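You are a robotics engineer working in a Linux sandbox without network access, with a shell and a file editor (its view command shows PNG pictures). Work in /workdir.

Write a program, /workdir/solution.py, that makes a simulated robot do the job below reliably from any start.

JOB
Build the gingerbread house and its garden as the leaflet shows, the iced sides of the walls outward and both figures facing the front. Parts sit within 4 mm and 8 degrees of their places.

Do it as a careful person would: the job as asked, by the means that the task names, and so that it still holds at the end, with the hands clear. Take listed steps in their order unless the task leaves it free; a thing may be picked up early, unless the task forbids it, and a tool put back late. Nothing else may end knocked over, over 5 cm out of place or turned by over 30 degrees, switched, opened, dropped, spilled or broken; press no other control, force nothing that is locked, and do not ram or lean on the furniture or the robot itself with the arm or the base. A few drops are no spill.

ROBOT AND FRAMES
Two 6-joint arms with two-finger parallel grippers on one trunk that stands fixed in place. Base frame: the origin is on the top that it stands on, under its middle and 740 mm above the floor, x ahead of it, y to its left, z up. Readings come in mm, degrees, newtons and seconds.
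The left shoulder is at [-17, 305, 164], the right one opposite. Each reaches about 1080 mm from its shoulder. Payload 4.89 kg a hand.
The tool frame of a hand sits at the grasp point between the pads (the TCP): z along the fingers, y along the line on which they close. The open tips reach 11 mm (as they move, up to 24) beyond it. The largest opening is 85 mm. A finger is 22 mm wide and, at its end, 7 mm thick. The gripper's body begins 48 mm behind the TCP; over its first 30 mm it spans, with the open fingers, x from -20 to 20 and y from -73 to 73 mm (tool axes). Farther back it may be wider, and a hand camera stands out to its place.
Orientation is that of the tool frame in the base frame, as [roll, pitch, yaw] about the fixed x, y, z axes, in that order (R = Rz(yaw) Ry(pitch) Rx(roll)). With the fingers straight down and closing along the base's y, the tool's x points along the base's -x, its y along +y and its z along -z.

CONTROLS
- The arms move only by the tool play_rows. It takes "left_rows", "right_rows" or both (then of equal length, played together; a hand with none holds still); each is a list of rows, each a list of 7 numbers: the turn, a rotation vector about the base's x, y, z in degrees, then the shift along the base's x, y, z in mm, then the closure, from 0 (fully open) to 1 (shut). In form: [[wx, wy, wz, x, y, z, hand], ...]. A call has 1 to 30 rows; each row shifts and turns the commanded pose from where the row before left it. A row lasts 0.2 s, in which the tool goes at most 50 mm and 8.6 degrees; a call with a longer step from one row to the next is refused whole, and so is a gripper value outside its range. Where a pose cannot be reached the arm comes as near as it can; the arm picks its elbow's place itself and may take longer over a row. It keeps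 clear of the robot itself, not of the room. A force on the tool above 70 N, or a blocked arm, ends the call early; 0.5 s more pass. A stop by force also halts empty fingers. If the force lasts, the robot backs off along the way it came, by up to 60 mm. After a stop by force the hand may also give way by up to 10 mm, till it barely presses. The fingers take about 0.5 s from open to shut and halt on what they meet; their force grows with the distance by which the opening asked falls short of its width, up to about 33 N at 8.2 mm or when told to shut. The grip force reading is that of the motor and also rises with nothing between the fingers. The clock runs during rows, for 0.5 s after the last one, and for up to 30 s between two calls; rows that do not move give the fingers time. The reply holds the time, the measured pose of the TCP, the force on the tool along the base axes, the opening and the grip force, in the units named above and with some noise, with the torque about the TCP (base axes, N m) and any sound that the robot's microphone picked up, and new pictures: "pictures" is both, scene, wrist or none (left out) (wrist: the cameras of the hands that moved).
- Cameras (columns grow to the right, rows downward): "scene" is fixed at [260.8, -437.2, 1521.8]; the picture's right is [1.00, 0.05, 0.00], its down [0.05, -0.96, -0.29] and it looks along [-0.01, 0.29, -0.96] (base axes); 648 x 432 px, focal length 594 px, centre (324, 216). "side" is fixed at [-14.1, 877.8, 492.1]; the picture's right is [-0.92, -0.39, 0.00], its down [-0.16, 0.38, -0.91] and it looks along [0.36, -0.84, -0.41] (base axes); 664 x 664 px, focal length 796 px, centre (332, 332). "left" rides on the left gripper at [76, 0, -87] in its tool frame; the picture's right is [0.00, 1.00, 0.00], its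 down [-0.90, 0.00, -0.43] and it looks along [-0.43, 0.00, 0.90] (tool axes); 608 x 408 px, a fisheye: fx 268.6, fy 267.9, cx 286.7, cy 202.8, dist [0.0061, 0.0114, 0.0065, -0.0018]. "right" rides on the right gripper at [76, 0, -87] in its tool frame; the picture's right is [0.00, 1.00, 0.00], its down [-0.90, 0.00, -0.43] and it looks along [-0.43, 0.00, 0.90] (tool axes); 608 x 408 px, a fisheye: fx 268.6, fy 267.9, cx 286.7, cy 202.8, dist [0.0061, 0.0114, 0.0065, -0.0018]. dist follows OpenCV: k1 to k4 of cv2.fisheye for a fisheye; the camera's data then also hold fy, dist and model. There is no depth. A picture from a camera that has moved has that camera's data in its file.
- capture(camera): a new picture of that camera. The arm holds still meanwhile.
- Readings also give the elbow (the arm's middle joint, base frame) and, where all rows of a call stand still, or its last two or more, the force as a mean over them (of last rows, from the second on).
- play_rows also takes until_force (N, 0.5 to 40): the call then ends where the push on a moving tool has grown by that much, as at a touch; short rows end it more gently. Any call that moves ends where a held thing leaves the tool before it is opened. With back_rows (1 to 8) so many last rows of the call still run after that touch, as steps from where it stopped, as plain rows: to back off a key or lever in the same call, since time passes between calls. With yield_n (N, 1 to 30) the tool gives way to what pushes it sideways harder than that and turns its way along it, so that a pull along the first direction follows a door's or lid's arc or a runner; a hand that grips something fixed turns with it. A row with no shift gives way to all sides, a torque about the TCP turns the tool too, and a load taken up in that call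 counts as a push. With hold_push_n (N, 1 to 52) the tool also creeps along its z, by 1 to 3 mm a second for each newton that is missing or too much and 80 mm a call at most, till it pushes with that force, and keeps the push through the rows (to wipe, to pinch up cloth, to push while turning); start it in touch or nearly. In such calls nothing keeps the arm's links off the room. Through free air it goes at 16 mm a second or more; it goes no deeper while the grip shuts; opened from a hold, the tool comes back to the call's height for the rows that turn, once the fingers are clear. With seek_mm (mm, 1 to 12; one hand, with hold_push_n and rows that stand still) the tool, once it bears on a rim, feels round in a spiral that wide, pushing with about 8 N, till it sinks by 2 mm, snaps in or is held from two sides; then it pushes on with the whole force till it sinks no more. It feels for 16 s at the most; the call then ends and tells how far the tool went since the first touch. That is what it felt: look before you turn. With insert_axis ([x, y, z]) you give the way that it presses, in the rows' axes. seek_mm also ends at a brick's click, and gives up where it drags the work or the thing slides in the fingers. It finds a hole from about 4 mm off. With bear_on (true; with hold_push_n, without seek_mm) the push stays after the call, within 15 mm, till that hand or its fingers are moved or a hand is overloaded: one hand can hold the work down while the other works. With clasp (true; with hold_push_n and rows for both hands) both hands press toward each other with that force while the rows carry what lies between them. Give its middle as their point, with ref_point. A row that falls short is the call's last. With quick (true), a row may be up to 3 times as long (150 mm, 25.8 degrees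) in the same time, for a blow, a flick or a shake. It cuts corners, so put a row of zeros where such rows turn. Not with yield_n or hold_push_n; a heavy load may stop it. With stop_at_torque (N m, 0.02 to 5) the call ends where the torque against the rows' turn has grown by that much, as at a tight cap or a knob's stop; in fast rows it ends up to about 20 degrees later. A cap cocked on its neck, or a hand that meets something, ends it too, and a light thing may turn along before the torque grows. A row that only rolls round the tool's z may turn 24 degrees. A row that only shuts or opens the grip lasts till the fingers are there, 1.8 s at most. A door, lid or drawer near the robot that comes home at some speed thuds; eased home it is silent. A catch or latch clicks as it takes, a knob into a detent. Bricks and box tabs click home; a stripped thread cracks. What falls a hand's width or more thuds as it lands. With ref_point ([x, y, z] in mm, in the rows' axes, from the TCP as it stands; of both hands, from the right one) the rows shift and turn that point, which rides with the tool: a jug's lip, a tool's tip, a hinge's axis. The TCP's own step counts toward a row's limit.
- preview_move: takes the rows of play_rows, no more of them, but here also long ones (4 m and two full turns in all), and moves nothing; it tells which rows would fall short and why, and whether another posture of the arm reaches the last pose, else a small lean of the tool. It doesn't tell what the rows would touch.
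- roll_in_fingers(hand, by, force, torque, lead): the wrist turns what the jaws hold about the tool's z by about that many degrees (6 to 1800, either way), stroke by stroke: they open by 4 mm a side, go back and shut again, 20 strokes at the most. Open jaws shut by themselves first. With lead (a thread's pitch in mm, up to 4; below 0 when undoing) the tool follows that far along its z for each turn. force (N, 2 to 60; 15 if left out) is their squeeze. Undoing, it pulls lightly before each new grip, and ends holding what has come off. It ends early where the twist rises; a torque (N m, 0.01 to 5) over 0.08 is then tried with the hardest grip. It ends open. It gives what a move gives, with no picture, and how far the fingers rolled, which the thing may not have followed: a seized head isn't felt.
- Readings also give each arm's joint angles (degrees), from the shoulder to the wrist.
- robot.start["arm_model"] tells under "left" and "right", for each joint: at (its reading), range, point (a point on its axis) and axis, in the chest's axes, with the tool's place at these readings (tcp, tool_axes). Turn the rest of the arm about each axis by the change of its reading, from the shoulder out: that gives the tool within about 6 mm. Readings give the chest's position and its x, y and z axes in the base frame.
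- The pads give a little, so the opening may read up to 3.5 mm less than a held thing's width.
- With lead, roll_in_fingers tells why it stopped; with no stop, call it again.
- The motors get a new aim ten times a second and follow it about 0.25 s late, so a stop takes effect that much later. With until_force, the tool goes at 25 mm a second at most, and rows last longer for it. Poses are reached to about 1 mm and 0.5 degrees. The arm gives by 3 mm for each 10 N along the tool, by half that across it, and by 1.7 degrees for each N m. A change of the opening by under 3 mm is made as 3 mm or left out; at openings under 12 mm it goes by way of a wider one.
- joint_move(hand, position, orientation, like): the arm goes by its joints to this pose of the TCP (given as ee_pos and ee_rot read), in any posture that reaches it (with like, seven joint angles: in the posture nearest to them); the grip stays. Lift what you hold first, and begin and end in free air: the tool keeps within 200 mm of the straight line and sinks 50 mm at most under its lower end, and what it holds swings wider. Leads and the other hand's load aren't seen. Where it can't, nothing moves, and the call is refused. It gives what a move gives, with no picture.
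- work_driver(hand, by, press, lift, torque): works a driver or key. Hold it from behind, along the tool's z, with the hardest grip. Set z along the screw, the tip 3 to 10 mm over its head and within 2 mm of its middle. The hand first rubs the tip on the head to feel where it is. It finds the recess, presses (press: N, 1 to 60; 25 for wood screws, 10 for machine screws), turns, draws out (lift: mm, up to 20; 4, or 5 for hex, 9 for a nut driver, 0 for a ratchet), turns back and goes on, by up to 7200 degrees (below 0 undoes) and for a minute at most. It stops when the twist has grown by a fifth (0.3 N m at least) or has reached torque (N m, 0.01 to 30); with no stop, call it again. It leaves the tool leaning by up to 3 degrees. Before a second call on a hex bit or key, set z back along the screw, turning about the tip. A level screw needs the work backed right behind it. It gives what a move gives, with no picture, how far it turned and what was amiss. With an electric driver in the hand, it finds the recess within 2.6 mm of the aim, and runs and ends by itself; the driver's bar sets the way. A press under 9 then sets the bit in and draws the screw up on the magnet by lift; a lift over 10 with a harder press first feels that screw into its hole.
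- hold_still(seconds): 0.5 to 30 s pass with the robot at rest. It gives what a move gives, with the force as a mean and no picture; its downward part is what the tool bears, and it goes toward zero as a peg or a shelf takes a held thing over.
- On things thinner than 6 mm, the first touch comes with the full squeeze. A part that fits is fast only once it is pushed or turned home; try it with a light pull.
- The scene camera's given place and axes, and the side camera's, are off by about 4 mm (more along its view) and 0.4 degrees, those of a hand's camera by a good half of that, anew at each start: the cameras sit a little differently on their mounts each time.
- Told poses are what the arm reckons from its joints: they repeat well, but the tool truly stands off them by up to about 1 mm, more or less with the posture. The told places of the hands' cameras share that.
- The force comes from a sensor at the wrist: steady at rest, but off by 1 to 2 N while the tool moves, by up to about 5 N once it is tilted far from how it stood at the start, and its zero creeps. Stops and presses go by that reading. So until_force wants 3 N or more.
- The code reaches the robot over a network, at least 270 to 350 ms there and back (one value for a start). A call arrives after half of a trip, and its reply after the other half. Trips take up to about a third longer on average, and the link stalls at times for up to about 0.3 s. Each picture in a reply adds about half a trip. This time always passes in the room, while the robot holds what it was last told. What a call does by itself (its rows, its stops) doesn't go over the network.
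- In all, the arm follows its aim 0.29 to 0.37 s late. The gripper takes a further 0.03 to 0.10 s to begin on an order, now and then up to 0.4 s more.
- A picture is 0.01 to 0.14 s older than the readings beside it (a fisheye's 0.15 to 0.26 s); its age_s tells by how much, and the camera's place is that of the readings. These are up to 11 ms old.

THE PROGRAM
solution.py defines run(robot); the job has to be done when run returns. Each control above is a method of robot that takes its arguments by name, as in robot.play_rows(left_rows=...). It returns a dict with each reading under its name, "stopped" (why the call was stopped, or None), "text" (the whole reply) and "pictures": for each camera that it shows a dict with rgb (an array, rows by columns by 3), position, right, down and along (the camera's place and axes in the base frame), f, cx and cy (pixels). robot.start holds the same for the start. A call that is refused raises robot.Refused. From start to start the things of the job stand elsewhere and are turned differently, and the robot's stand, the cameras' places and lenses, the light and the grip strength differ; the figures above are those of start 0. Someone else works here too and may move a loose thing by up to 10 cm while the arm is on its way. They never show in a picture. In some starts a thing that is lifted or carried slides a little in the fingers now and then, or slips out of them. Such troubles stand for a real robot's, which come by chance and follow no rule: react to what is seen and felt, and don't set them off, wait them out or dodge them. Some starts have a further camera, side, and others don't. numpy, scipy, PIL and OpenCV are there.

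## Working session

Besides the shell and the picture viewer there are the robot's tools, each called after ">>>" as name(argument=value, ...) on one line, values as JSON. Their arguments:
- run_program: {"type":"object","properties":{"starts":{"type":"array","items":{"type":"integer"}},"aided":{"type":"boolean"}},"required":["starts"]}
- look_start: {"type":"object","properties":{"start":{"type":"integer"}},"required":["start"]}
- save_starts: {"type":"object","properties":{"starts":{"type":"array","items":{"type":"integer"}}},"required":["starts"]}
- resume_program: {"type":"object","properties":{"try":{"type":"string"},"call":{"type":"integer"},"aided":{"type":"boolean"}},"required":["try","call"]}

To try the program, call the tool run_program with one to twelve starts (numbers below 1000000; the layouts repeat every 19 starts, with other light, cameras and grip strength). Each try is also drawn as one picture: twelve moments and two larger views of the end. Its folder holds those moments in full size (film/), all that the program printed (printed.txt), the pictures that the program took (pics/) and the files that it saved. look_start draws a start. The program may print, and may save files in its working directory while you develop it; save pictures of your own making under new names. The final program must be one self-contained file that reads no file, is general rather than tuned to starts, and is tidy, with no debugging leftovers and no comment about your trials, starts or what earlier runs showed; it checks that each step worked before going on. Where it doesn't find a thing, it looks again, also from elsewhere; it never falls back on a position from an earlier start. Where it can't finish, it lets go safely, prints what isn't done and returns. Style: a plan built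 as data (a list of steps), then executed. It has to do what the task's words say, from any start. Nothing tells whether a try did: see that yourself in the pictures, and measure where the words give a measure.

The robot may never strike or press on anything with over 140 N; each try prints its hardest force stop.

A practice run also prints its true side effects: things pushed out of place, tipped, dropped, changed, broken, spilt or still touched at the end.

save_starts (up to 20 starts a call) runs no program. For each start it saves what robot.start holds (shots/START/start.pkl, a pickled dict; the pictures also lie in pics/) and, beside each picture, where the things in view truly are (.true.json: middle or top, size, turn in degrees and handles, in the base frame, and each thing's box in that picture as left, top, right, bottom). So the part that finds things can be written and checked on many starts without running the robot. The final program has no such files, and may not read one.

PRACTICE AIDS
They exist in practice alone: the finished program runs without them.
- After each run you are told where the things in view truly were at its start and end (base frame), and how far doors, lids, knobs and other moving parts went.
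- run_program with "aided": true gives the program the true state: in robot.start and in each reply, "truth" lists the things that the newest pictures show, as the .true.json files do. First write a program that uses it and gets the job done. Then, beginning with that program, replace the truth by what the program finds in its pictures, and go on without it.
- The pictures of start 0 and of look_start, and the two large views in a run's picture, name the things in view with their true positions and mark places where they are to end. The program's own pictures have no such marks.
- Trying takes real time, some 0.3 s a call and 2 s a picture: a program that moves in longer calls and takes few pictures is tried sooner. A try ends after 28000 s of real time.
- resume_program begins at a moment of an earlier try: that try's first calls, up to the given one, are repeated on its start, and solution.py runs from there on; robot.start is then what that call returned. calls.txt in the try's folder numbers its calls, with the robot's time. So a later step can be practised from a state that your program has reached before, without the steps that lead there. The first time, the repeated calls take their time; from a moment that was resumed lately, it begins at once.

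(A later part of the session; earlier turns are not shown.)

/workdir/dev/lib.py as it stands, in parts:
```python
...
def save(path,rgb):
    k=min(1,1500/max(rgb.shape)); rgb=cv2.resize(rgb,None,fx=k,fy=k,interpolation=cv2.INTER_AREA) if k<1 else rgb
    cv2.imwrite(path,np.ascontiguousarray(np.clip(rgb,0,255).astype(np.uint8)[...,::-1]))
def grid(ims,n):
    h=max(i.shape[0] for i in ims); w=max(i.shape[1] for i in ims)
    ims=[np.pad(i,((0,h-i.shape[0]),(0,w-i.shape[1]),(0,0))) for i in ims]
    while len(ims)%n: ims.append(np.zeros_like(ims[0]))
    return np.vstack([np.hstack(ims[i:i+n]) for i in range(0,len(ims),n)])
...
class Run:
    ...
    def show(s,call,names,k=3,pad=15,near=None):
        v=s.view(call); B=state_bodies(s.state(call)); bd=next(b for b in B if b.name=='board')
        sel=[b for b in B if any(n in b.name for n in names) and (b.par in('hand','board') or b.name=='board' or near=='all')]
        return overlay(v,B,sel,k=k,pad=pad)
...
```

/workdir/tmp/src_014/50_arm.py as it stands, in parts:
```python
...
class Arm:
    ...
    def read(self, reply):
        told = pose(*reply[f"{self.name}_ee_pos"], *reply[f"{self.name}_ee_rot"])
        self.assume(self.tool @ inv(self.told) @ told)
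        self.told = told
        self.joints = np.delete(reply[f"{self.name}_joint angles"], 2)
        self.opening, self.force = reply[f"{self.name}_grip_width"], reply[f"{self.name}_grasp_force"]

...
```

View /workdir/tmp/a.png

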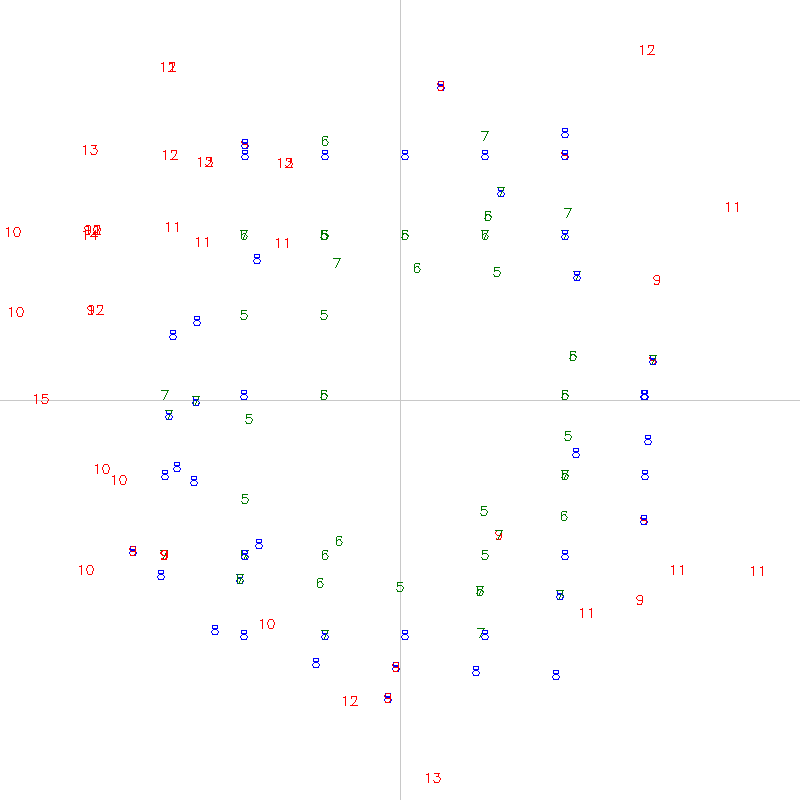

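```bash
cd /workdir && grep -n "clarity" src/*.py; sed -n 60,134p src/10_solid.py; for s in 20 23 26 32; do echo == $s; awk '/STEP orange/{f=1} f' runs/014_start$s/log.txt | grep -E "lollipop|SETBACK" | sed -E 's/(board|tray|gable|wall|roof panel|[a-z]+ tree half|gingerbread man|snowman) [0-9.]+\/[0-9]+ (\[[^]]*\])?;? ?//g; s/ +/ /g' | cut -c1-170 | head -24; done
```

```text
src/10_solid.py:34:    """`clarity` is the share of its edges that can be expected to show in the given colours."""
src/10_solid.py:36:    def __init__(self, solids, symmetries=np.eye(4)[None], clarity=1.0):
src/10_solid.py:37:        self.solids, self.symmetries, self.clarity = solids, symmetries, clarity
src/10_solid.py:71:        return Shape(solids, self.symmetries, self.clarity)
src/20_kit.py:109:    return Shape([lathe([(STICK_RADIUS, -59.7), (STICK_RADIUS, 59.7)], ICING, pose(pitch=90))], spins(2), clarity=0.65)
src/30_vision.py:198:        return found.sum(), worth.sum() * self.body.shape.clarity
        return raised(turn, -min(apply(turn, s.points)[:, 2].min() for s in self.solids if s.hard))

    def alike(self, A, B, distance, angle):
        """Whether the shape lies much the same in both poses."""
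        traces = np.einsum("sij,ij->s", (A @ self.symmetries)[:, :3, :3], B[:3, :3])
        return (norm(apply(A, self.middle) - apply(B, self.middle)) < distance
                and traces.max() > 1 + 2 * math.cos(math.radians(angle)))

    def squashed(self, axis, share):
        squash = np.eye(3) - share * np.outer(axis, axis)
        solids = [Solid(self.middle + (s.points - self.middle) @ squash, s.colour, s.hard) for s in self.solids]
        return Shape(solids, self.symmetries, self.clarity)

    def cast(self, origin, rays):
        """Depth, face normal and colour where each ray first meets the shape."""
        depth = np.full(len(rays), np.inf)
        normal, colour = np.zeros((len(rays), 3)), np.zeros((len(rays), 3))
        origin = np.broadcast_to(origin, rays.shape)
        slope = 1 / np.where(np.abs(rays) < 1e-9, 1e-9, rays)

        def crossing(index, low, high):
            a, b = (low - origin[index]) * slope[index], (high - origin[index]) * slope[index]
            near, far = np.minimum(a, b).T, np.maximum(a, b).T
            leave = np.minimum(np.minimum(far[0], far[1]), far[2])
            return index[(np.maximum(np.maximum(near[0], near[1]), near[2]) <= leave) & (leave > 0)]

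        inside = crossing(np.arange(len(rays)), self.low, self.high)
        for solid in self.solids if len(inside) else ():
            index = crossing(inside, solid.low, solid.high)
            if not len(index):
                continue
            rate = rays[index] @ solid.planes[:, :3].T
            rate[np.abs(rate) < 1e-9] = 1e-9
            t = -(origin[index] @ solid.planes[:, :3].T + solid.planes[:, 3]) / rate
            entries = np.where(rate < 0, t, -np.inf)
            enter = entries.max(1)
            hit = (enter < np.where(rate > 0, t, np.inf).min(1)) & (enter > 0) & (enter < depth[index])
            depth[index[hit]] = enter[hit]
            normal[index[hit]] = solid.planes[entries.argmax(1)[hit], :3]
            colour[index[hit]] = solid.colour
        return depth, normal, colour


def block(xs, ys, zs, colour):
    return Solid(list(itertools.product(xs, ys, zs)), colour)


def slab(outline, ys, colour, hard=True):
    """An outline in x and z, drawn out along y."""
    return Solid([(x, y, z) for x, z in outline for y in ys], colour, hard)


def layer(outline, zs, colour, hard=True):
    """An outline in x and y, drawn out along z."""
    return Solid([(x, y, z) for x, y in outline for z in zs], colour, hard)


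def lathe(profile, colour, at=np.eye(4), sides=16):
    """A profile of (radius, z) pairs, turned about z."""
    turn = np.arange(sides) * 2 * np.pi / sides
    return Solid(apply(at, [(r * np.cos(a), r * np.sin(a), z) for r, z in profile for a in turn]), colour)


def arc(x, y, radius, first, last, count=7):
    return [(x + radius * np.cos(a), y + radius * np.sin(a)) for a in np.radians(np.linspace(first, last, count))]


def mirrored(outline):
    return [(-x, z) for x, z in outline]


def symmetric(outline):
    return list(outline) + mirrored(outline)


== 20
[419 p168 t1068] STEP orange lollipop 0
[423 p170 t1081] fit 2 orange lollipop 0.65/156 [ 0.1 0.5 -0.2 -0.3 0.5 -0. ] cpu 0.2
[423 p170 t1081] inspected orange lollipop [164. 527.2 12. 84.3 3.9 26.9] -> [164.5 525. 17.9 89.7 3.6 28.2] cpu 3
[423 p170 t1081] pick left orange lollipop [164.5 525. 17.9 89.7 3.6 28.2] grip 2 tilt 48 tool in part [ 3.8 18.4 -9.1 -35.9 -36.4 116.7]
[426 p171 t1116] fit 1 orange lollipop 0.84/66 [ 0.4 0.1 -0.8 -0.3 -0.2 -0. ] cpu 0.1
[428 p172 t1119] fit 2 orange lollipop 0.79/127 [-0. 0.9 -0.4 -1.1 -0.1 0. ] cpu 0.2
[449 p181 t1163] fit 2 orange lollipop 0.84/90 [-0. 0.7 -0.2 2. 0.2 0. ] cpu 0.2
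[449 p181 t1163] STEP orange lollipop 1
[449 p181 t1163] chose orange lollipop [211.9 257.5 59.1 -0. -0.1 -89.4] cost 6.6 cpu 3
[449 p181 t1163] pick left orange lollipop [231.1 604.5 11.1 82. 0. 66.1] grip 1 tilt 40 tool in part [ -0.8 17.1 10. -171.8 -41.7 -96.3]
[453 p182 t1181] fit 1 orange lollipop 0.82/24 [ 0.3 -1.1 -0. -0.5 0.1 -0. ] cpu 0.1
[455 p183 t1184] fit 2 orange lollipop 0.74/59 [-0. -0.3 -0.4 -0.1 -0.1 -0. ] cpu 0.2
[475 p192 t1232] fit 2 orange lollipop 0.84/60 [-4.6 2.4 0. -3.9 -1.9 -0. ]; cpu 1.3
[475 p192 t1232] placed orange lollipop off by [-4.6 2.4 0. -3.9 -1.9 -0. ]
[475 p192 t1232] STEP orange lollipop 2
[475 p192 t1232] chose orange lollipop [211.7 257.7 59. -0. -0.1 -89.3] cost 1.9 cpu 14
[475 p192 t1232] pick left orange lollipop [211.4 263. 59.1 -4. -2. -59.2] grip 0 tilt 10 tool in part [ 1.9 -3.6 15.8 179.8 -14.5 119.4]
[479 p193 t1258] fit 1 orange lollipop 0.82/16 [ 0.2 -0.2 -1.3 0.1 0. -0. ] cpu 0.3
[481 p194 t1261] fit 2 orange lollipop 0.91/48 [ 0.1 -0.3 -0.6 -1. -1.4 -0. ] cpu 0.6
[503 p203 t1308] fit 2 orange lollipop 0.85/71 [-4. 3.3 -0. -0.8 0.7 0. ]; cpu 1.1
[503 p203 t1308] placed orange lollipop off by [-4. 3.3 -0. -0.8 0.7 0. ]
[503 p203 t1308] STEP orange lollipop 3
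[503 p203 t1308] chose orange lollipop [211.7 257.2 59.2 -0. -0.1 -89.4] cost 1.7 cpu 15
[503 p203 t1308] pick left orange lollipop [212.4 262.3 59.1 -0.8 0.7 -59.4] grip 0 tilt 0 tool in part [ -0.2 -0.2 16.4 179.6 -1. 74.4]
== 23
[431 p175 t1083] STEP orange lollipop 0
[437 p177 t1111] fit 2 orange lollipop 0.78/152 [ 0.1 -0.4 0.2 -0.1 0. 0. ] cpu 0.2
[437 p177 t1111] inspected orange lollipop [250.2 529.2 17.2 88. -0.9 -20.4] -> [250.2 528.7 18.5 90. -0.9 -21.3] cpu 12
[437 p177 t1111] chose orange lollipop [ 376.4 165.6 59.5 -0. 0. -175.4] cost 10.0 cpu 2
[437 p177 t1111] pick right orange lollipop [250.2 528.7 18.5 90. -0.9 -21.3] grip 1 tilt 40 tool in part [ 3. 18.3 7. -148.7 45.6 112.5]
[441 p178 t1131] fit 1 orange lollipop 0.87/63 [ 0.3 0.8 -0.2 -0.6 0.3 -0. ] cpu 0.1
[443 p179 t1134] fit 2 orange lollipop 0.92/150 [ 0.2 1.2 0.3 -3.6 0.5 0. ] cpu 0.2
[468 p190 t1200] fit 2 orange lollipop 0.19/65 [-2.6 -1.2 2.9 -2.6 0.1 -0. ]; cpu 0.9
[468 p190 t1200] SETBACK the orange lollipop did not stay in its place
[469 p190 t1204] SETBACK the right arm did not arrive (it fell short)
[470 p190 t1205] SETBACK the right arm did not arrive (it fell short)
[471 p190 t1206] SETBACK the right arm did not arrive (it fell short)
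[472 p190 t1208] SETBACK the right arm did not arrive (it fell short)
[473 p190 t1209] SETBACK the right arm did not arrive (it fell short)
[474 p190 t1210] SETBACK the right arm did not arrive (it fell short)
[475 p190 t1211] SETBACK the right arm did not arrive (it fell short)
[476 p190 t1212] SETBACK the right arm did not arrive (it fell short)
[477 p190 t1214] SETBACK the right arm did not arrive (it fell short)
[478 p190 t1215] SETBACK the right arm did not arrive (it fell short)
[479 p190 t1216] SETBACK the right arm did not arrive (it fell short)
[480 p190 t1217] SETBACK the right arm did not arrive (it fell short)
== 26
[436 p168 t1106] STEP orange lollipop 0
[440 p170 t1118] fit 2 orange lollipop 0.69/152 [-0.1 0.1 0.2 0.4 -0.2 -0. ] cpu 0.3
[440 p170 t1118] inspected orange lollipop [204.1 468.3 14.5 84.7 -0.8 6.3] -> [204.1 466.6 18.2 93. -0.8 4. ] cpu 3
[440 p170 t1118] pick right orange lollipop [204.1 466.6 18.2 93. -0.8 4. ] grip 2 tilt 24 tool in part [ 1.6 20.8 0.6 115.5 -49.4 -35.2]
[444 p171 t1145] fit 1 orange lollipop 0.88/60 [ 1.3 0.7 -1.2 0.2 0.6 0. ] cpu 0.1
[446 p172 t1148] fit 2 orange lollipop 0.79/108 [ 0.2 0.7 0.5 0.4 -0.1 -0. ] cpu 0.2
[462 p179 t1185] SETBACK the orange lollipop does not sit in the fingers as it did
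[472 p181 t1212] purple lollipop [ 289.4 -271.8 19.8 82.2 -0. 179.7]
[472 p181 t1212] STEP orange lollipop 1
[477 p181 t1238] STEP orange lollipop 2
[477 p181 t1238] SETBACK there is no way to bring a orange lollipop to its place
[493 p185 t1283] purple lollipop [ 289.4 -271.8 19.8 82.2 -0. 179.7]
[493 p185 t1283] orange lollipop [ 544.1 -171.3 9.2 78.7 -0.7 20.3]
[493 p185 t1283] STEP orange lollipop 3
[497 p187 t1311] fit 2 orange lollipop 0.77/146 [ 0. 0.1 -0. -0.1 0.1 -0. ] cpu 0.0
[497 p187 t1311] inspected orange lollipop [ 544.1 -171.3 9.2 78.7 -0.7 20.3] -> [ 543.6 -170.8 11.8 78.2 -0.6 20.6] cpu 3
[497 p187 t1311] chose orange lollipop [267.5 203.5 59.6 0. -0. -88.8] cost 8.4 cpu 6
[497 p187 t1311] pick right orange lollipop [ 543.6 -170.8 11.8 78.2 -0.6 20.6] grip 1 tilt 30 tool in part [ 0.9 18.1 8. 166.2 -47.2 -78.5]
[500 p188 t1326] fit 1 orange lollipop 0.89/33 [-0.8 -0.1 0. -0.7 0. 0. ] cpu 0.0
[502 p189 t1328] fit 2 orange lollipop 0.81/79 [ 0. -0.4 -0.4 -0.9 0.2 0. ] cpu 0.0
[537 p202 t1424] SETBACK the orange lollipop does not go into its place
[546 p204 t1443] purple lollipop [ 289.4 -271.8 19.8 82.2 -0. 179.7]
[546 p204 t1443] STEP orange lollipop 4
[556 p208 t1477] fit 1 orange lollipop 0.06/41 [-0.7 0.1 0. 0.3 1.2 0. ]; cpu 0.8
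== 32
[418 p158 t1083] STEP orange lollipop 0
[422 p160 t1096] fit 2 orange lollipop 0.81/150 [-0.2 0.8 0. -0.1 -0.1 -0. ] cpu 0.3
[422 p160 t1096] inspected orange lollipop [271.1 476.4 17.8 88. -1.9 -53.3] -> [270.6 476. 19. 88.5 -1.9 -53.2] cpu 3
[422 p160 t1096] pick left orange lollipop [270.6 476. 19. 88.5 -1.9 -53.2] grip 1 tilt 30 tool in part [ 3.2 19.3 -2.9 57.7 45. -44.8]
[425 p161 t1135] fit 1 orange lollipop 0.74/87 [-0. -0.2 0.4 2.3 -1.6 0. ] cpu 0.1
[427 p162 t1138] fit 2 orange lollipop 0.70/195 [-0.2 -0.4 0.4 -1.1 0.8 -0. ] cpu 0.3
[437 p165 t1166] SETBACK the orange lollipop does not sit in the fingers as it did
[450 p168 t1200] purple lollipop [ 305.5 -295.3 11.7 80.5 -1.4 39.8]
[450 p168 t1200] STEP orange lollipop 1
[459 p173 t1222] SETBACK the orange lollipop does not sit in the fingers as it did
[473 p176 t1261] purple lollipop [ 305.5 -295.3 11.7 80.5 -1.4 39.8]
[473 p176 t1261] STEP orange lollipop 2
[489 p185 t1299] SETBACK the orange lollipop does not sit in the fingers as it did
[503 p188 t1338] purple lollipop [ 305.5 -295.3 11.7 80.5 -1.4 39.8]
[503 p188 t1338] STEP orange lollipop 3
[516 p195 t1368] SETBACK the orange lollipop does not sit in the fingers as it did
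[529 p198 t1404] purple lollipop [ 305.5 -295.3 11.7 80.5 -1.4 39.8]
[529 p198 t1404] STEP orange lollipop 4
[534 p198 t1432] STEP orange lollipop 5
[534 p198 t1432] SETBACK there is no way to bring a orange lollipop to its place
[551 p202 t1480] purple lollipop [ 305.5 -295.3 11.7 80.5 -1.4 39.8]
[551 p202 t1480] orange lollipop [285.3 604.9 13.8 84.7 0.3 62.1]
[551 p202 t1480] STEP orange lollipop 6
[555 p204 t1507] fit 2 orange lollipop 0.79/156 [-0.2 -0.2 -0.1 0.5 -0.6 0. ] cpu 0.0
```

```bash
cd /workdir && cat dev/v2.py; cat dev/s.py; awk '/STEP orange/{f=1} f' runs/014_start32/log.txt | cut -c1-260 | sed -n 5,16p;  awk '/STEP orange/{f=1} f' runs/014_start26/log.txt | cut -c1-260 | sed -n 5,16p
```

```text
# usage: v2.py RUN x y z half call... : raw crops round a point, truth noted
exec(open('/workdir/dev/lib.py').read())
ims=[]
for spec in sys.argv[1:]:
    run,P,h,calls=spec.split(':'); R=Run(run); P=np.array(P.split(','),float); h=float(h)
    for c in map(int,calls.split(',')):
        while R.log[c][0]!='capture': c-=1
        v=R.view(c); px=v.project(P); r=270*h/norm(P-v.camera[:3,3]); S=150
        M=np.array([[S/r,0,S-px[0]*S/r],[0,S/r,S-px[1]*S/r]]); im=cv2.warpAffine(v.rgb,M,(2*S,2*S),flags=cv2.INTER_CUBIC)
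        im=np.ascontiguousarray(np.clip(im,0,255).astype(np.uint8)); t=[(t['size'],t['tilt']) for t in R.log[c][2].get('truth',[]) if t['name']=='lollipop']
        cv2.putText(im,f'{c} {t}',(5,15),0,0.4,(255,0,0),1); ims.append(im)
save('/workdir/tmp/a.png',grid(ims,5))
# usage: s.py RUN name[,name] call... : overlays (top: raw, bottom: with model)
exec(open('/workdir/dev/lib.py').read())
R=Run(sys.argv[1]); names=sys.argv[2].split(','); ims=[]
opts=dict(a.split('=') for a in sys.argv[3:] if '=' in a)
for c in [a for a in sys.argv[3:] if '=' not in a]:
    ims.append(R.show(int(c),names,k=int(opts.get('k',4)),pad=int(opts.get('pad',15)),near=opts.get('near')))
save('/workdir/tmp/a.png',grid(ims,int(opts.get('n',4))))
[422 p160 t1096]   pick left orange lollipop [270.6 476.   19.   88.5  -1.9 -53.2] grip 1 tilt 30 tool in part [  3.2  19.3  -2.9  57.7  45.  -44.8]
[425 p161 t1135]    fit 1 tray 0.78/638 [ 0.2 -0.3 -0.   0.   0.  -0.1]; orange lollipop 0.74/87 [-0.  -0.2  0.4  2.3 -1.6  0. ] cpu 0.1
[427 p162 t1138]    fit 2 tray 0.77/1170 [ 0.2 -0.2 -0.   0.   0.  -0. ]; orange lollipop 0.70/195 [-0.2 -0.4  0.4 -1.1  0.8 -0. ] cpu 0.3
[429 p162 t1145]    felt [0.0, -1.0, 2.2]
[430 p162 t1147]    grip 18.5 -> 20.8 5.7
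[433 p163 t1156]    fit 1 tray 0.68/262 [ 0.3 -0.3  0.   0.   0.  -0. ] cpu 0.1
[433 p163 t1156]    held doubt [0.3 0.4 0.2 2.4 0.1 0.3] w 20.8 6.1 on board [-455.8   94.    48.9   81.3    1.2  -55.6] cpu 0.7
[434 p163 t1162]    felt [-1.5, -1.6, 1.0]
[435 p164 t1162]    fit 1 tray 0.51/364 [0.2 0.1 0.  0.  0.  0. ] cpu 0.1
[435 p164 t1162]    held  [0.  0.1 0.  1.  0.1 0.3] w 20.8 6.1 on board [-456.1   95.1   27.5   80.4    0.7  -54.8] cpu 0.6
[436 p164 t1166]    felt [-1.4, -0.7, 1.3]
[437 p165 t1166]    fit 1 tray 0.42/473 [-0.1  0.1 -0.   0.  -0.   0. ] cpu 0.1
[440 p170 t1118]   pick right orange lollipop [204.1 466.6  18.2  93.   -0.8   4. ] grip 2 tilt 24 tool in part [  1.6  20.8   0.6 115.5 -49.4 -35.2]
[444 p171 t1145]    fit 1 tray 0.93/419 [-0.2  0.8  0.   0.  -0.  -0. ]; orange lollipop 0.88/60 [ 1.3  0.7 -1.2  0.2  0.6  0. ] cpu 0.1
[446 p172 t1148]    fit 2 tray 0.90/792 [ 0.  -0.1  0.  -0.  -0.   0. ]; orange lollipop 0.79/108 [ 0.2  0.7  0.5  0.4 -0.1 -0. ] cpu 0.2
[448 p172 t1154]    felt [0.4, -1.5, 0.9]
[449 p172 t1156]    grip 18.5 -> 20.8 5.7
[456 p175 t1176]    fit 3 tray 0.85/576 [ 0.7 -0.3  0.   0.   0.   0.3] cpu 0.1
[456 p175 t1176]    held doubt [-0.5  0.3  2.   4.2  8.3  1.3] w 20.8 6.0 on board [-358.1  164.7   47.6   74.9   -8.1    7.1] cpu 1.4
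[457 p175 t1181]    felt [-0.4, -2.0, 1.0]
[459 p177 t1181]    fit 2 tray 0.84/592 [-0.1  0.2  0.   0.   0.   0. ] cpu 0.1
[459 p177 t1181]    held  [ 0.1 -0.  -0.   0.9 -0.   0.2] w 20.8 5.2 on board [-357.1  164.4   26.4   80.6   -0.3    6.9] cpu 0.9
[460 p177 t1185]    felt [0.5, -2.0, 1.8]
[462 p179 t1185]    fit 2 tray 0.80/616 [-0.  -0.1  0.   0.   0.  -0.1] cpu 0.1
```

```bash
cd /workdir && export OMP_NUM_THREADS=1 && sed -n 1,200p dev/lib.py | grep -n -A32 "def show" | head -60; python dev/s.py 014_start32 "orange lollipop" 433 435 437 459 n=4 pad=30
```

```text
41:def show6(T): 
42-    return np.r_[T[:3,3],Rotation.from_matrix(T[:3,:3]).as_euler('xyz',degrees=True)].round(2)
43-np.set_printoptions(suppress=True,linewidth=200)
44-def recorded(run):
45-    """the log of a run, with the pictures put back"""
46-    log=pickle.load(open(run+'/rec.pkl','rb'))
47-    for name,kw,r in log[1:]:
48-        pass
49-    files=[f for f in pics(run)][len(log[0][2]['pictures']):]; k=0
50-    for name,kw,r in log[1:]:
51-        for c,p in r.get('pictures',{}).items():
52-            assert c in files[k],(c,files[k]); p['file']=files[k]; k+=1
53-    return log
54-def withrgb(p): return {**p,'rgb':cv2.imread(p['file'])[...,::-1].copy()}
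55-class _R: pass
56-def views_of(run,mounts=None):
57-    log=recorded(run); rb=_R(); rb.start=log[0][2]; L,R=Arm(rb,'left',[]),Arm(rb,'right',[]); L.other,R.other=R,L; A={'left':L,'right':R}; V=[]
58-    for i,(name,kw,r) in enumerate(log[1:],1):
59-        if name=='capture':
60-            a=A[kw['camera']]; v=View(withrgb(r['pictures'][a.name]),a.hand,a.mount,np.concatenate([a.balls(),a.other.balls(),MAST])); v.call=i; V.append(v)
61-        for a in A.values():
62-            if a.name+'_ee_pos' in r and a.name+'_rows' in kw: a.read(r)
63-    return V,A,log
64-def survey_run(s): return glob.glob(f'/workdir/runs/00[45]_start{s}')[0]
65-def fixed_view(p,balls=None):
66-    u,_,vt=np.linalg.svd(np.array([p['right'],p['down'],p['along']]).T); T=np.eye(4); T[:3,:3]=u@vt; T[:3,3]=p['position']
67-    return View(p,Body('h',None,T),Body('m',None,np.eye(4)),MAST if balls is None else balls)
68-def shape_fit(P,make,items,names,reach=2.0,iters=3,extra=None,sigma=1.0):
69-    """items: (view, body, bodies, make-args)"""
70-    extra=extra or {}
71-    for it in range(iters+1):
72-        cache={}
73-        for v,b,bodies,arg in items:
--
131:    def show(s,call,names,k=3,pad=15,near=None):
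132-        v=s.view(call); B=state_bodies(s.state(call)); bd=next(b for b in B if b.name=='board')
133-        sel=[b for b in B if any(n in b.name for n in names) and (b.par in('hand','board') or b.name=='board' or near=='all')]
134-        return overlay(v,B,sel,k=k,pad=pad)
135-    def calls(s,a,b):
136-        for i in range(a,b+1):
137-            name,kw,r=s.log[i]
138-            if name=='capture': print(i,'capture',kw['camera'],r['pictures'][kw['camera']]['file'][-14:]); continue
139-            for h in('left','right'):
140-                if h+'_rows' in kw: print(i,h,len(kw[h+'_rows']),'t',r['time'],r[h+'_ee_pos'],r[h+'_ee_rot'],'w',r[h+'_grip_width'],'F',r[h+'_ft_force'],{k:v for k,v in kw.items() if 'rows' not in k} or '',(r['stopped'] or '')[:30])
141-def row_tools(T,rows):
142-    out=[]; T=T.copy()
143-    for row in rows:
144-        T=T.copy(); T[:3,:3]=Rotation.from_rotvec(row[:3],degrees=True).as_matrix()@T[:3,:3]; T[:3,3]+=row[3:6]; out.append(T)
145-    return np.array(out)
146-def best_faces(runs,name,side=-1,n=4,pars=('hand','board','tray',None),axis=1):
147-    """views that show a part's face best: (quality, run, call, index of body)"""
148-    out=[]
149-    for R in runs:
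150-        for c,(nm,kw,r) in enumerate(R.log):
151-            if nm!='capture': continue
152-            st=R.state(c)
153-            if st['call']-c>3 or st['call']<c: continue
154-            p=r['pictures'][kw['camera']]; eye=np.array(p['position'])
155-            for k,(bn,T,par) in enumerate(st['bodies']):
156-                if bn==name and par in pars:
```

View /workdir/tmp/a.png

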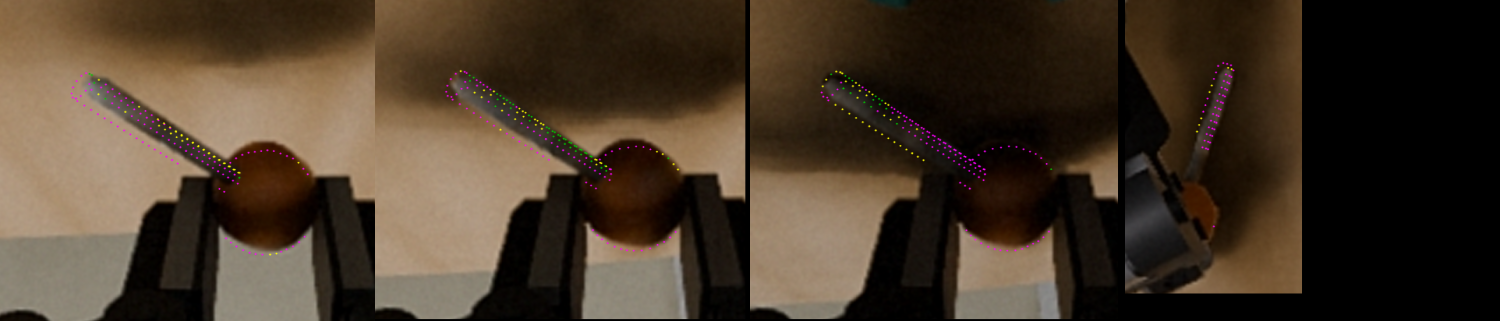

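```bash
cd /workdir && export OMP_NUM_THREADS=1 && F='s/(tray|gable|wall|roof panel|[a-z]+ tree half|gingerbread man|snowman|candy stick) [0-9.]+\/[0-9]+ (\[[^]]*\])?;? ?//g; s/ +/ /g'; awk '/STEP orange lollipop 3/{f=1} f' runs/014_start26/log.txt | sed -E "$F" | grep -vE "^\[[^]]*\] (board|tray|leaflet|purple|roof|candy)" | cut -c1-200 | sed -n 5,50p; echo; awk '/STEP orange lollipop 0/{f=1} f' runs/014_start23/log.txt | sed -E "$F" | cut -c1-200 | sed -n 8,24p; python dev/s.py 014_start23 "orange lollipop" 457 458 463 464 467 468 n=6 pad=30 k=3
```

```text
[497 p187 t1311] pick right orange lollipop [ 543.6 -170.8 11.8 78.2 -0.6 20.6] grip 1 tilt 30 tool in part [ 0.9 18.1 8. 166.2 -47.2 -78.5]
[500 p188 t1326] fit 1 orange lollipop 0.89/33 [-0.8 -0.1 0. -0.7 0. 0. ] cpu 0.0
[502 p189 t1328] fit 2 orange lollipop 0.81/79 [ 0. -0.4 -0.4 -0.9 0.2 0. ] cpu 0.0
[504 p189 t1334] felt [0.0, -2.2, 1.6]
[505 p189 t1337] stopped: stopped in row 3 (right hand): the held thing left the tool; the commanded pose is now the measured one [0.6, -1.9, 1.8]
[505 p189 t1337] grip 18.5 -> 19.1 1.4
[507 p189 t1340] grip 17.9 -> 19.1 3.1
[518 p192 t1381] fit 3 board 0.79/1396 [-0.5 0.2 0.1 -0. -0. -0. ]; cpu 1.9
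[518 p192 t1381] held doubt [ 0.3 -0. 0.2 -8.8 -3.8 2.5] w 18.8 1.8 on board [-106.5 -33.6 99.9 2.1 4.5 -173.5] cpu 3.2
[519 p192 t1388] felt [0.4, -1.1, 1.6]
[521 p194 t1388] fit 2 board 0.75/970 [-0.2 -0.1 -0. -0. -0. -0. ]; cpu 1.3
[521 p194 t1388] held [-0. -0.1 -0.1 2.9 -0.7 0.2] w 18.8 2.0 on board [-108.2 -33.8 79.3 0.9 -2.4 -163.3] cpu 1.4
[522 p194 t1393] felt [0.5, -1.1, 1.2]
[523 p194 t1396] felt [0.4, -1.1, 1.6]
[525 p196 t1396] fit 2 board 0.76/968 [-0. 0.1 -0. -0. -0. 0. ]; cpu 1.5
[525 p196 t1396] held [-0. -0.1 -0.1 1.4 -0.2 -0.3] w 18.8 2.2 on board [-108.3 -34. 79.6 0.1 -0.6 -163.9] cpu 1.5
[526 p196 t1400] stopped: stopped in row 7 (right hand): the force on the tool changed by as much as was asked; the commanded pose now lies on the row's line, as far along as the tool got [0.2, -1.3, 
[528 p198 t1400] fit 2 board 0.77/998 [ 0. -0. -0. -0. -0. -0.]; cpu 1.5
[528 p198 t1400] held doubt [ 0.9 -0.1 0.4 0.9 0.5 1.1] w 18.5 1.6 on board [-108.7 -33.8 72.9 -0.4 -1.4 -165. ] cpu 2.4
[529 p198 t1406] felt [0.7, -0.8, 1.1]
[530 p198 t1409] stopped: stopped in row 11 (right hand): the force on the tool changed by as much as was asked; the commanded pose now lies on the row's line, as far along as the tool got [0.9, -1.1,
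[532 p200 t1409] fit 2 board 0.77/992 [-0. -0.1 -0. -0. -0. -0. ]; cpu 1.5
[532 p200 t1409] held doubt [ 1.6 0. -0. 2. -3.1 0.2] w 18.5 1.5 on board [-108.6 -32.4 70.9 2.9 -1.5 -164.2] cpu 2.4
[533 p200 t1415] felt [-0.2, -1.4, 0.9]
[534 p200 t1418] stopped: stopped in row 12 (right hand): the force on the tool changed by as much as was asked; the commanded pose now lies on the row's line, as far along as the tool got [0.5, -1.0,
[536 p202 t1418] fit 2 board 0.80/965 [ 0. 0. -0. -0. -0. 0.]; cpu 1.5
[536 p202 t1418] held doubt [ 2.2 -0.2 0.6 -0.1 1. -1.5] w 18.5 1.6 on board [-109.3 -32.4 66.3 -0.3 1.3 -163.6] cpu 2.3
[537 p202 t1424] felt [1.3, -1.0, 0.7]
[537 p202 t1424] SETBACK the orange lollipop does not go into its place
[538 p202 t1427] felt [0.7, -1.1, 1.5]
[546 p204 t1443] survey lost [] cpu 2
[546 p204 t1443] STEP orange lollipop 4
[549 p205 t1452] fit 1 board 0.79/602 [-0.4 0.7 0.1 -0. 0. -0.1]; cpu 0.7
[549 p205 t1452] held doubt [ 0.1 -0. 0. 0.1 -0. 0.1] w 18.5 1.0 on board [-106.9 -34.8 100.8 -0.2 -0. -180. ] cpu 1.3
[550 p205 t1467] felt [1.0, -0.3, 1.2]
[551 p206 t1467] fit 1 board 0.78/674 [-0.1 -0.3 0. -0. 0. 0. ]; cpu 0.9
[551 p206 t1467] held [ 0. 0.1 0. -0.5 -0.1 -0.4] w 18.5 1.2 on board [-108.2 -33.5 79.4 -0.2 0.6 179.9] cpu 0.9
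[552 p206 t1471] felt [0.2, -0.5, 0.8]
[553 p207 t1471] fit 1 board 0.80/721 [ 0.4 0. -0. 0. 0. 0. ]; cpu 1.0
[553 p207 t1471] held [-0.1 -0.1 -0. 0. -0. -0.8] w 18.5 1.2 on board [-108.1 -34.1 59.2 -0. 0.7 -179.6] cpu 1.0
[556 p208 t1477] fit 1 board 0.86/795 [-0.4 0.2 -0. 0. -0. -0.1]; orange lollipop 0.06/41 [-0.7 0.1 0. 0.3 1.2 0. ]; cpu 0.8
[556 p208 t1477] SETBACK the orange lollipop did not stay in its place
[574 p212 t1527] survey lost [] cpu 18
[574 p212 t1527] orange lollipop [ 231.2 191.9 21.9 79. -1.6 -129.1]
[574 p212 t1527] STEP orange lollipop 5
[578 p214 t1553] fit 2 board 0.85/1161 [ 0.5 -0.4 -0. 0. -0. -0.1]; orange lollipop 0.77/146 [-0.1 0.5 -0. 0.2 0. 0. ] cpu 0.4

[445 p179 t1140] felt [-2.3, 1.8, -0.9]
[446 p179 t1141] grip 18.5 -> 20.8 4.9
[454 p182 t1173] fit 3 board 0.82/1641 [ 0.2 0.2 0. -0. 0. 0. ]; cpu 1.3
[454 p182 t1173] held doubt [ -0.7 0.4 0.7 -11.8 5.5 3.8] w 20.8 4.8 on board [-109.8 -33.1 100.7 6.8 -11.1 -117.4] cpu 2.6
[455 p182 t1180] felt [4.5, -2.1, -4.3]
[457 p184 t1180] fit 2 board 0.74/941 [ 0. 0.2 0. 0. -0. 0. ]; cpu 0.9
[457 p184 t1180] held [-0. 0. -0. 0.5 0.1 -1.6] w 20.8 5.1 on board [-107.5 -34.2 79.2 0.2 1.5 -119.5] cpu 0.9
[458 p184 t1184] stopped: stopped in row 7 (right hand): the force on the tool changed by as much as was asked; the commanded pose now lies on the row's line, as far along as the tool got [4.0, -2.4, 
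[460 p186 t1184] fit 2 board 0.66/928 [-0. -0.2 -0. 0. -0. 0. ]; cpu 0.9
[460 p186 t1184] held doubt [ 0. 0.1 -0.1 -1.9 0.2 0.2] w 20.8 5.2 on board [-108.7 -34.3 69.2 0.6 -1.4 -118.4] cpu 1.9
[461 p186 t1190] felt [4.1, -2.2, -4.4]
[462 p186 t1193] felt [4.2, -2.4, -4.2]
[464 p188 t1193] fit 2 board 0.61/965 [ 0.1 -0.1 0. -0. -0. -0.1]; cpu 0.9
[464 p188 t1193] held [-0. 0. -0. 0.1 0. -0.5] w 20.8 4.8 on board [-107.7 -33.8 58.5 0.5 0.4 -119.6] cpu 0.9
[468 p190 t1200] fit 2 board 0.68/915 [-0.1 0.2 0. 0. -0. 0. ]; orange lollipop 0.19/65 [-2.6 -1.2 2.9 -2.6 0.1 -0. ]; cpu 0.9
[468 p190 t1200] SETBACK the orange lollipop did not stay in its place
[469 p190 t1204] felt [4.6, -2.6, -4.1]Traceback (most recent call last):
  File "/workdir/dev/s.py", line 6, in <module>
    ims.append(R.show(int(c),names,k=int(opts.get('k',4)),pad=int(opts.get('pad',15)),near=opts.get('near')))
               ~~~~~~^^^^^^^^^^^^^^^^^^^^^^^^^^^^^^^^^^^^^^^^^^^^^^^^^^^^^^^^^^^^^^^^^^^^^^^^^^^^^^^^^^^^^^^
  File "<string>", line 132, in show
  File "<string>", line 127, in view
AssertionError: play_rows
```

View /workdir/tmp/a.png

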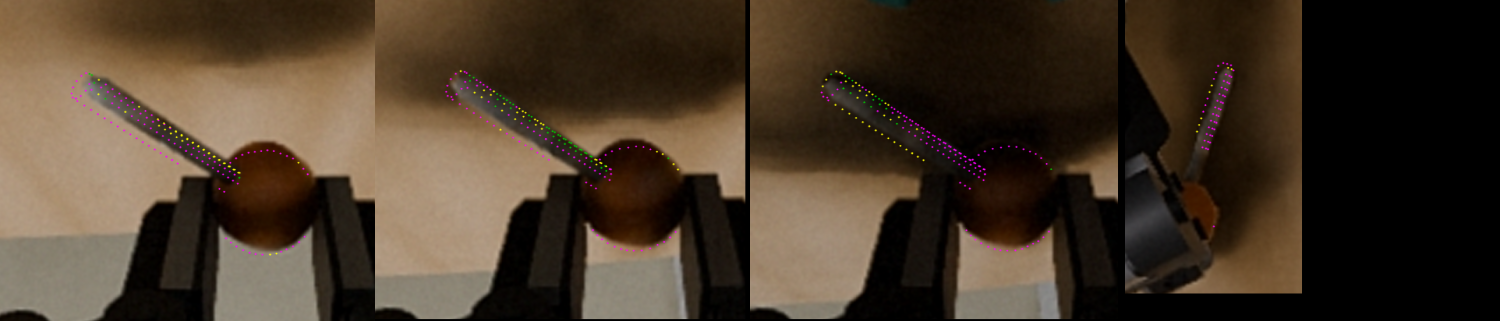

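```bash
cd /workdir && export OMP_NUM_THREADS=1 && python dev/s.py 014_start23 "orange lollipop" 456 457 463 464 467 468 n=6 pad=30 k=3 && cp tmp/a.png tmp/a1.png && python dev/s.py 014_start26 "orange lollipop" 516 517 518 524 525 527 528 535 536 549 553 n=6 pad=25 k=3 && python -c "
import cv2,numpy as np
a,b=cv2.imread('tmp/a1.png'),cv2.imread('tmp/a.png'); w=max(a.shape[1],b.shape[1])
cv2.imwrite('tmp/a.png',np.vstack([np.pad(x,((0,0),(0,w-x.shape[1]),(0,0))) for x in (a,b)]))"
```

```text
Traceback (most recent call last):
  File "/workdir/dev/s.py", line 6, in <module>
    ims.append(R.show(int(c),names,k=int(opts.get('k',4)),pad=int(opts.get('pad',15)),near=opts.get('near')))
               ~~~~~~^^^^^^^^^^^^^^^^^^^^^^^^^^^^^^^^^^^^^^^^^^^^^^^^^^^^^^^^^^^^^^^^^^^^^^^^^^^^^^^^^^^^^^^
  File "<string>", line 132, in show
  File "<string>", line 127, in view
AssertionError: play_rows
```

View /workdir/tmp/a.png

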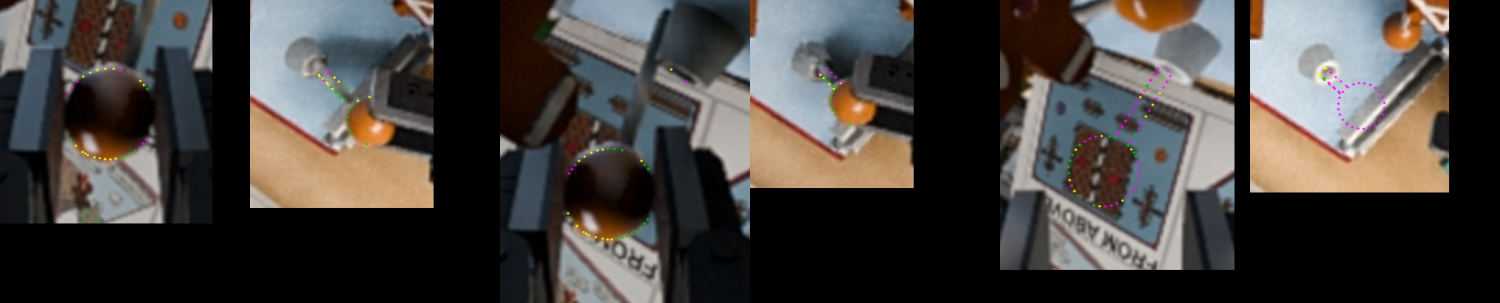

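```bash
cd /workdir && export OMP_NUM_THREADS=1 && sed -n 108,130p dev/lib.py && cat > dev/s2.py <<'E'
# usage: s2.py RUN:name:first-last ... : overlays of all captures in a range of calls
exec(open('/workdir/dev/lib.py').read())
opts=dict(a.split('=') for a in sys.argv[1:] if '=' in a); ims=[]
for spec in [a for a in sys.argv[1:] if '=' not in a]:
    run,name,rng=spec.split(':'); R=Run(run); a,b=map(int,rng.split('-'))
    for c in range(a,b+1):
        if R.log[c][0]=='capture':
            im=np.ascontiguousarray(R.show(c,[name],k=int(opts.get('k',4)),pad=int(opts.get('pad',25)))); cv2.putText(im,str(c),(3,12),0,0.45,(255,255,0),1); ims.append(im)
save('/workdir/tmp/a.png',grid(ims,int(opts.get('n',4))))
E
python dev/s2.py 014_start23:orange:447-460 014_start26:orange:508-525 n=5
```

```text
    if SHAPES is None:
        SHAPES={k.name:k for k in globals().values() if isinstance(k,Kind)}; SHAPES['board']=board_shape(); SHAPES['leaflet']=leaflet_shape(); SHAPES[1]=tray_shape(1); SHAPES[-1]=tray_shape(-1)
    B=[]; nt=0
    for n,T,par in st['bodies']:
        if n=='tray': s=SHAPES[(-1,1)[nt]]; nt+=1
        else: s=SHAPES[n]
        b=Body(n,s.shape,T,None,s) if isinstance(s,Kind) else Body(n,s,T); b.par=par; B.append(b)
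    return B
class Run:
    def __init__(s,name):
        s.dir=glob.glob(f'/workdir/runs/{name}')[0]; s.log=recorded(s.dir); s.states=pickle.load(open(s.dir+'/states.pkl','rb'))
    def state(s,call): return next((st for st in s.states if st['call']>=call),s.states[-1])
    def arms(s,call):
        rb=_R(); rb.start=s.log[0][2]; L,R=Arm(rb,'left',[]),Arm(rb,'right',[]); L.other,R.other=R,L; A={'left':L,'right':R}
        for name,kw,r in s.log[1:call+1]:
            for a in A.values():
                if a.name+'_ee_pos' in r and a.name+'_rows' in kw: a.read(r)
        return A
    def view(s,call):
        name,kw,r=s.log[call]; assert name=='capture',name; A=s.arms(call); a=A[kw['camera']]; st=s.state(call); a.mount.local=st['mounts'][a.name]
        for x in A.values():
            if gap(x.tool,st['tools'][x.name])[0]<3: x.hand.local=st['tools'][x.name]
        return View(withrgb(r['pictures'][a.name]),a.hand,a.mount,np.concatenate([a.balls(),a.other.balls(),MAST]))
```

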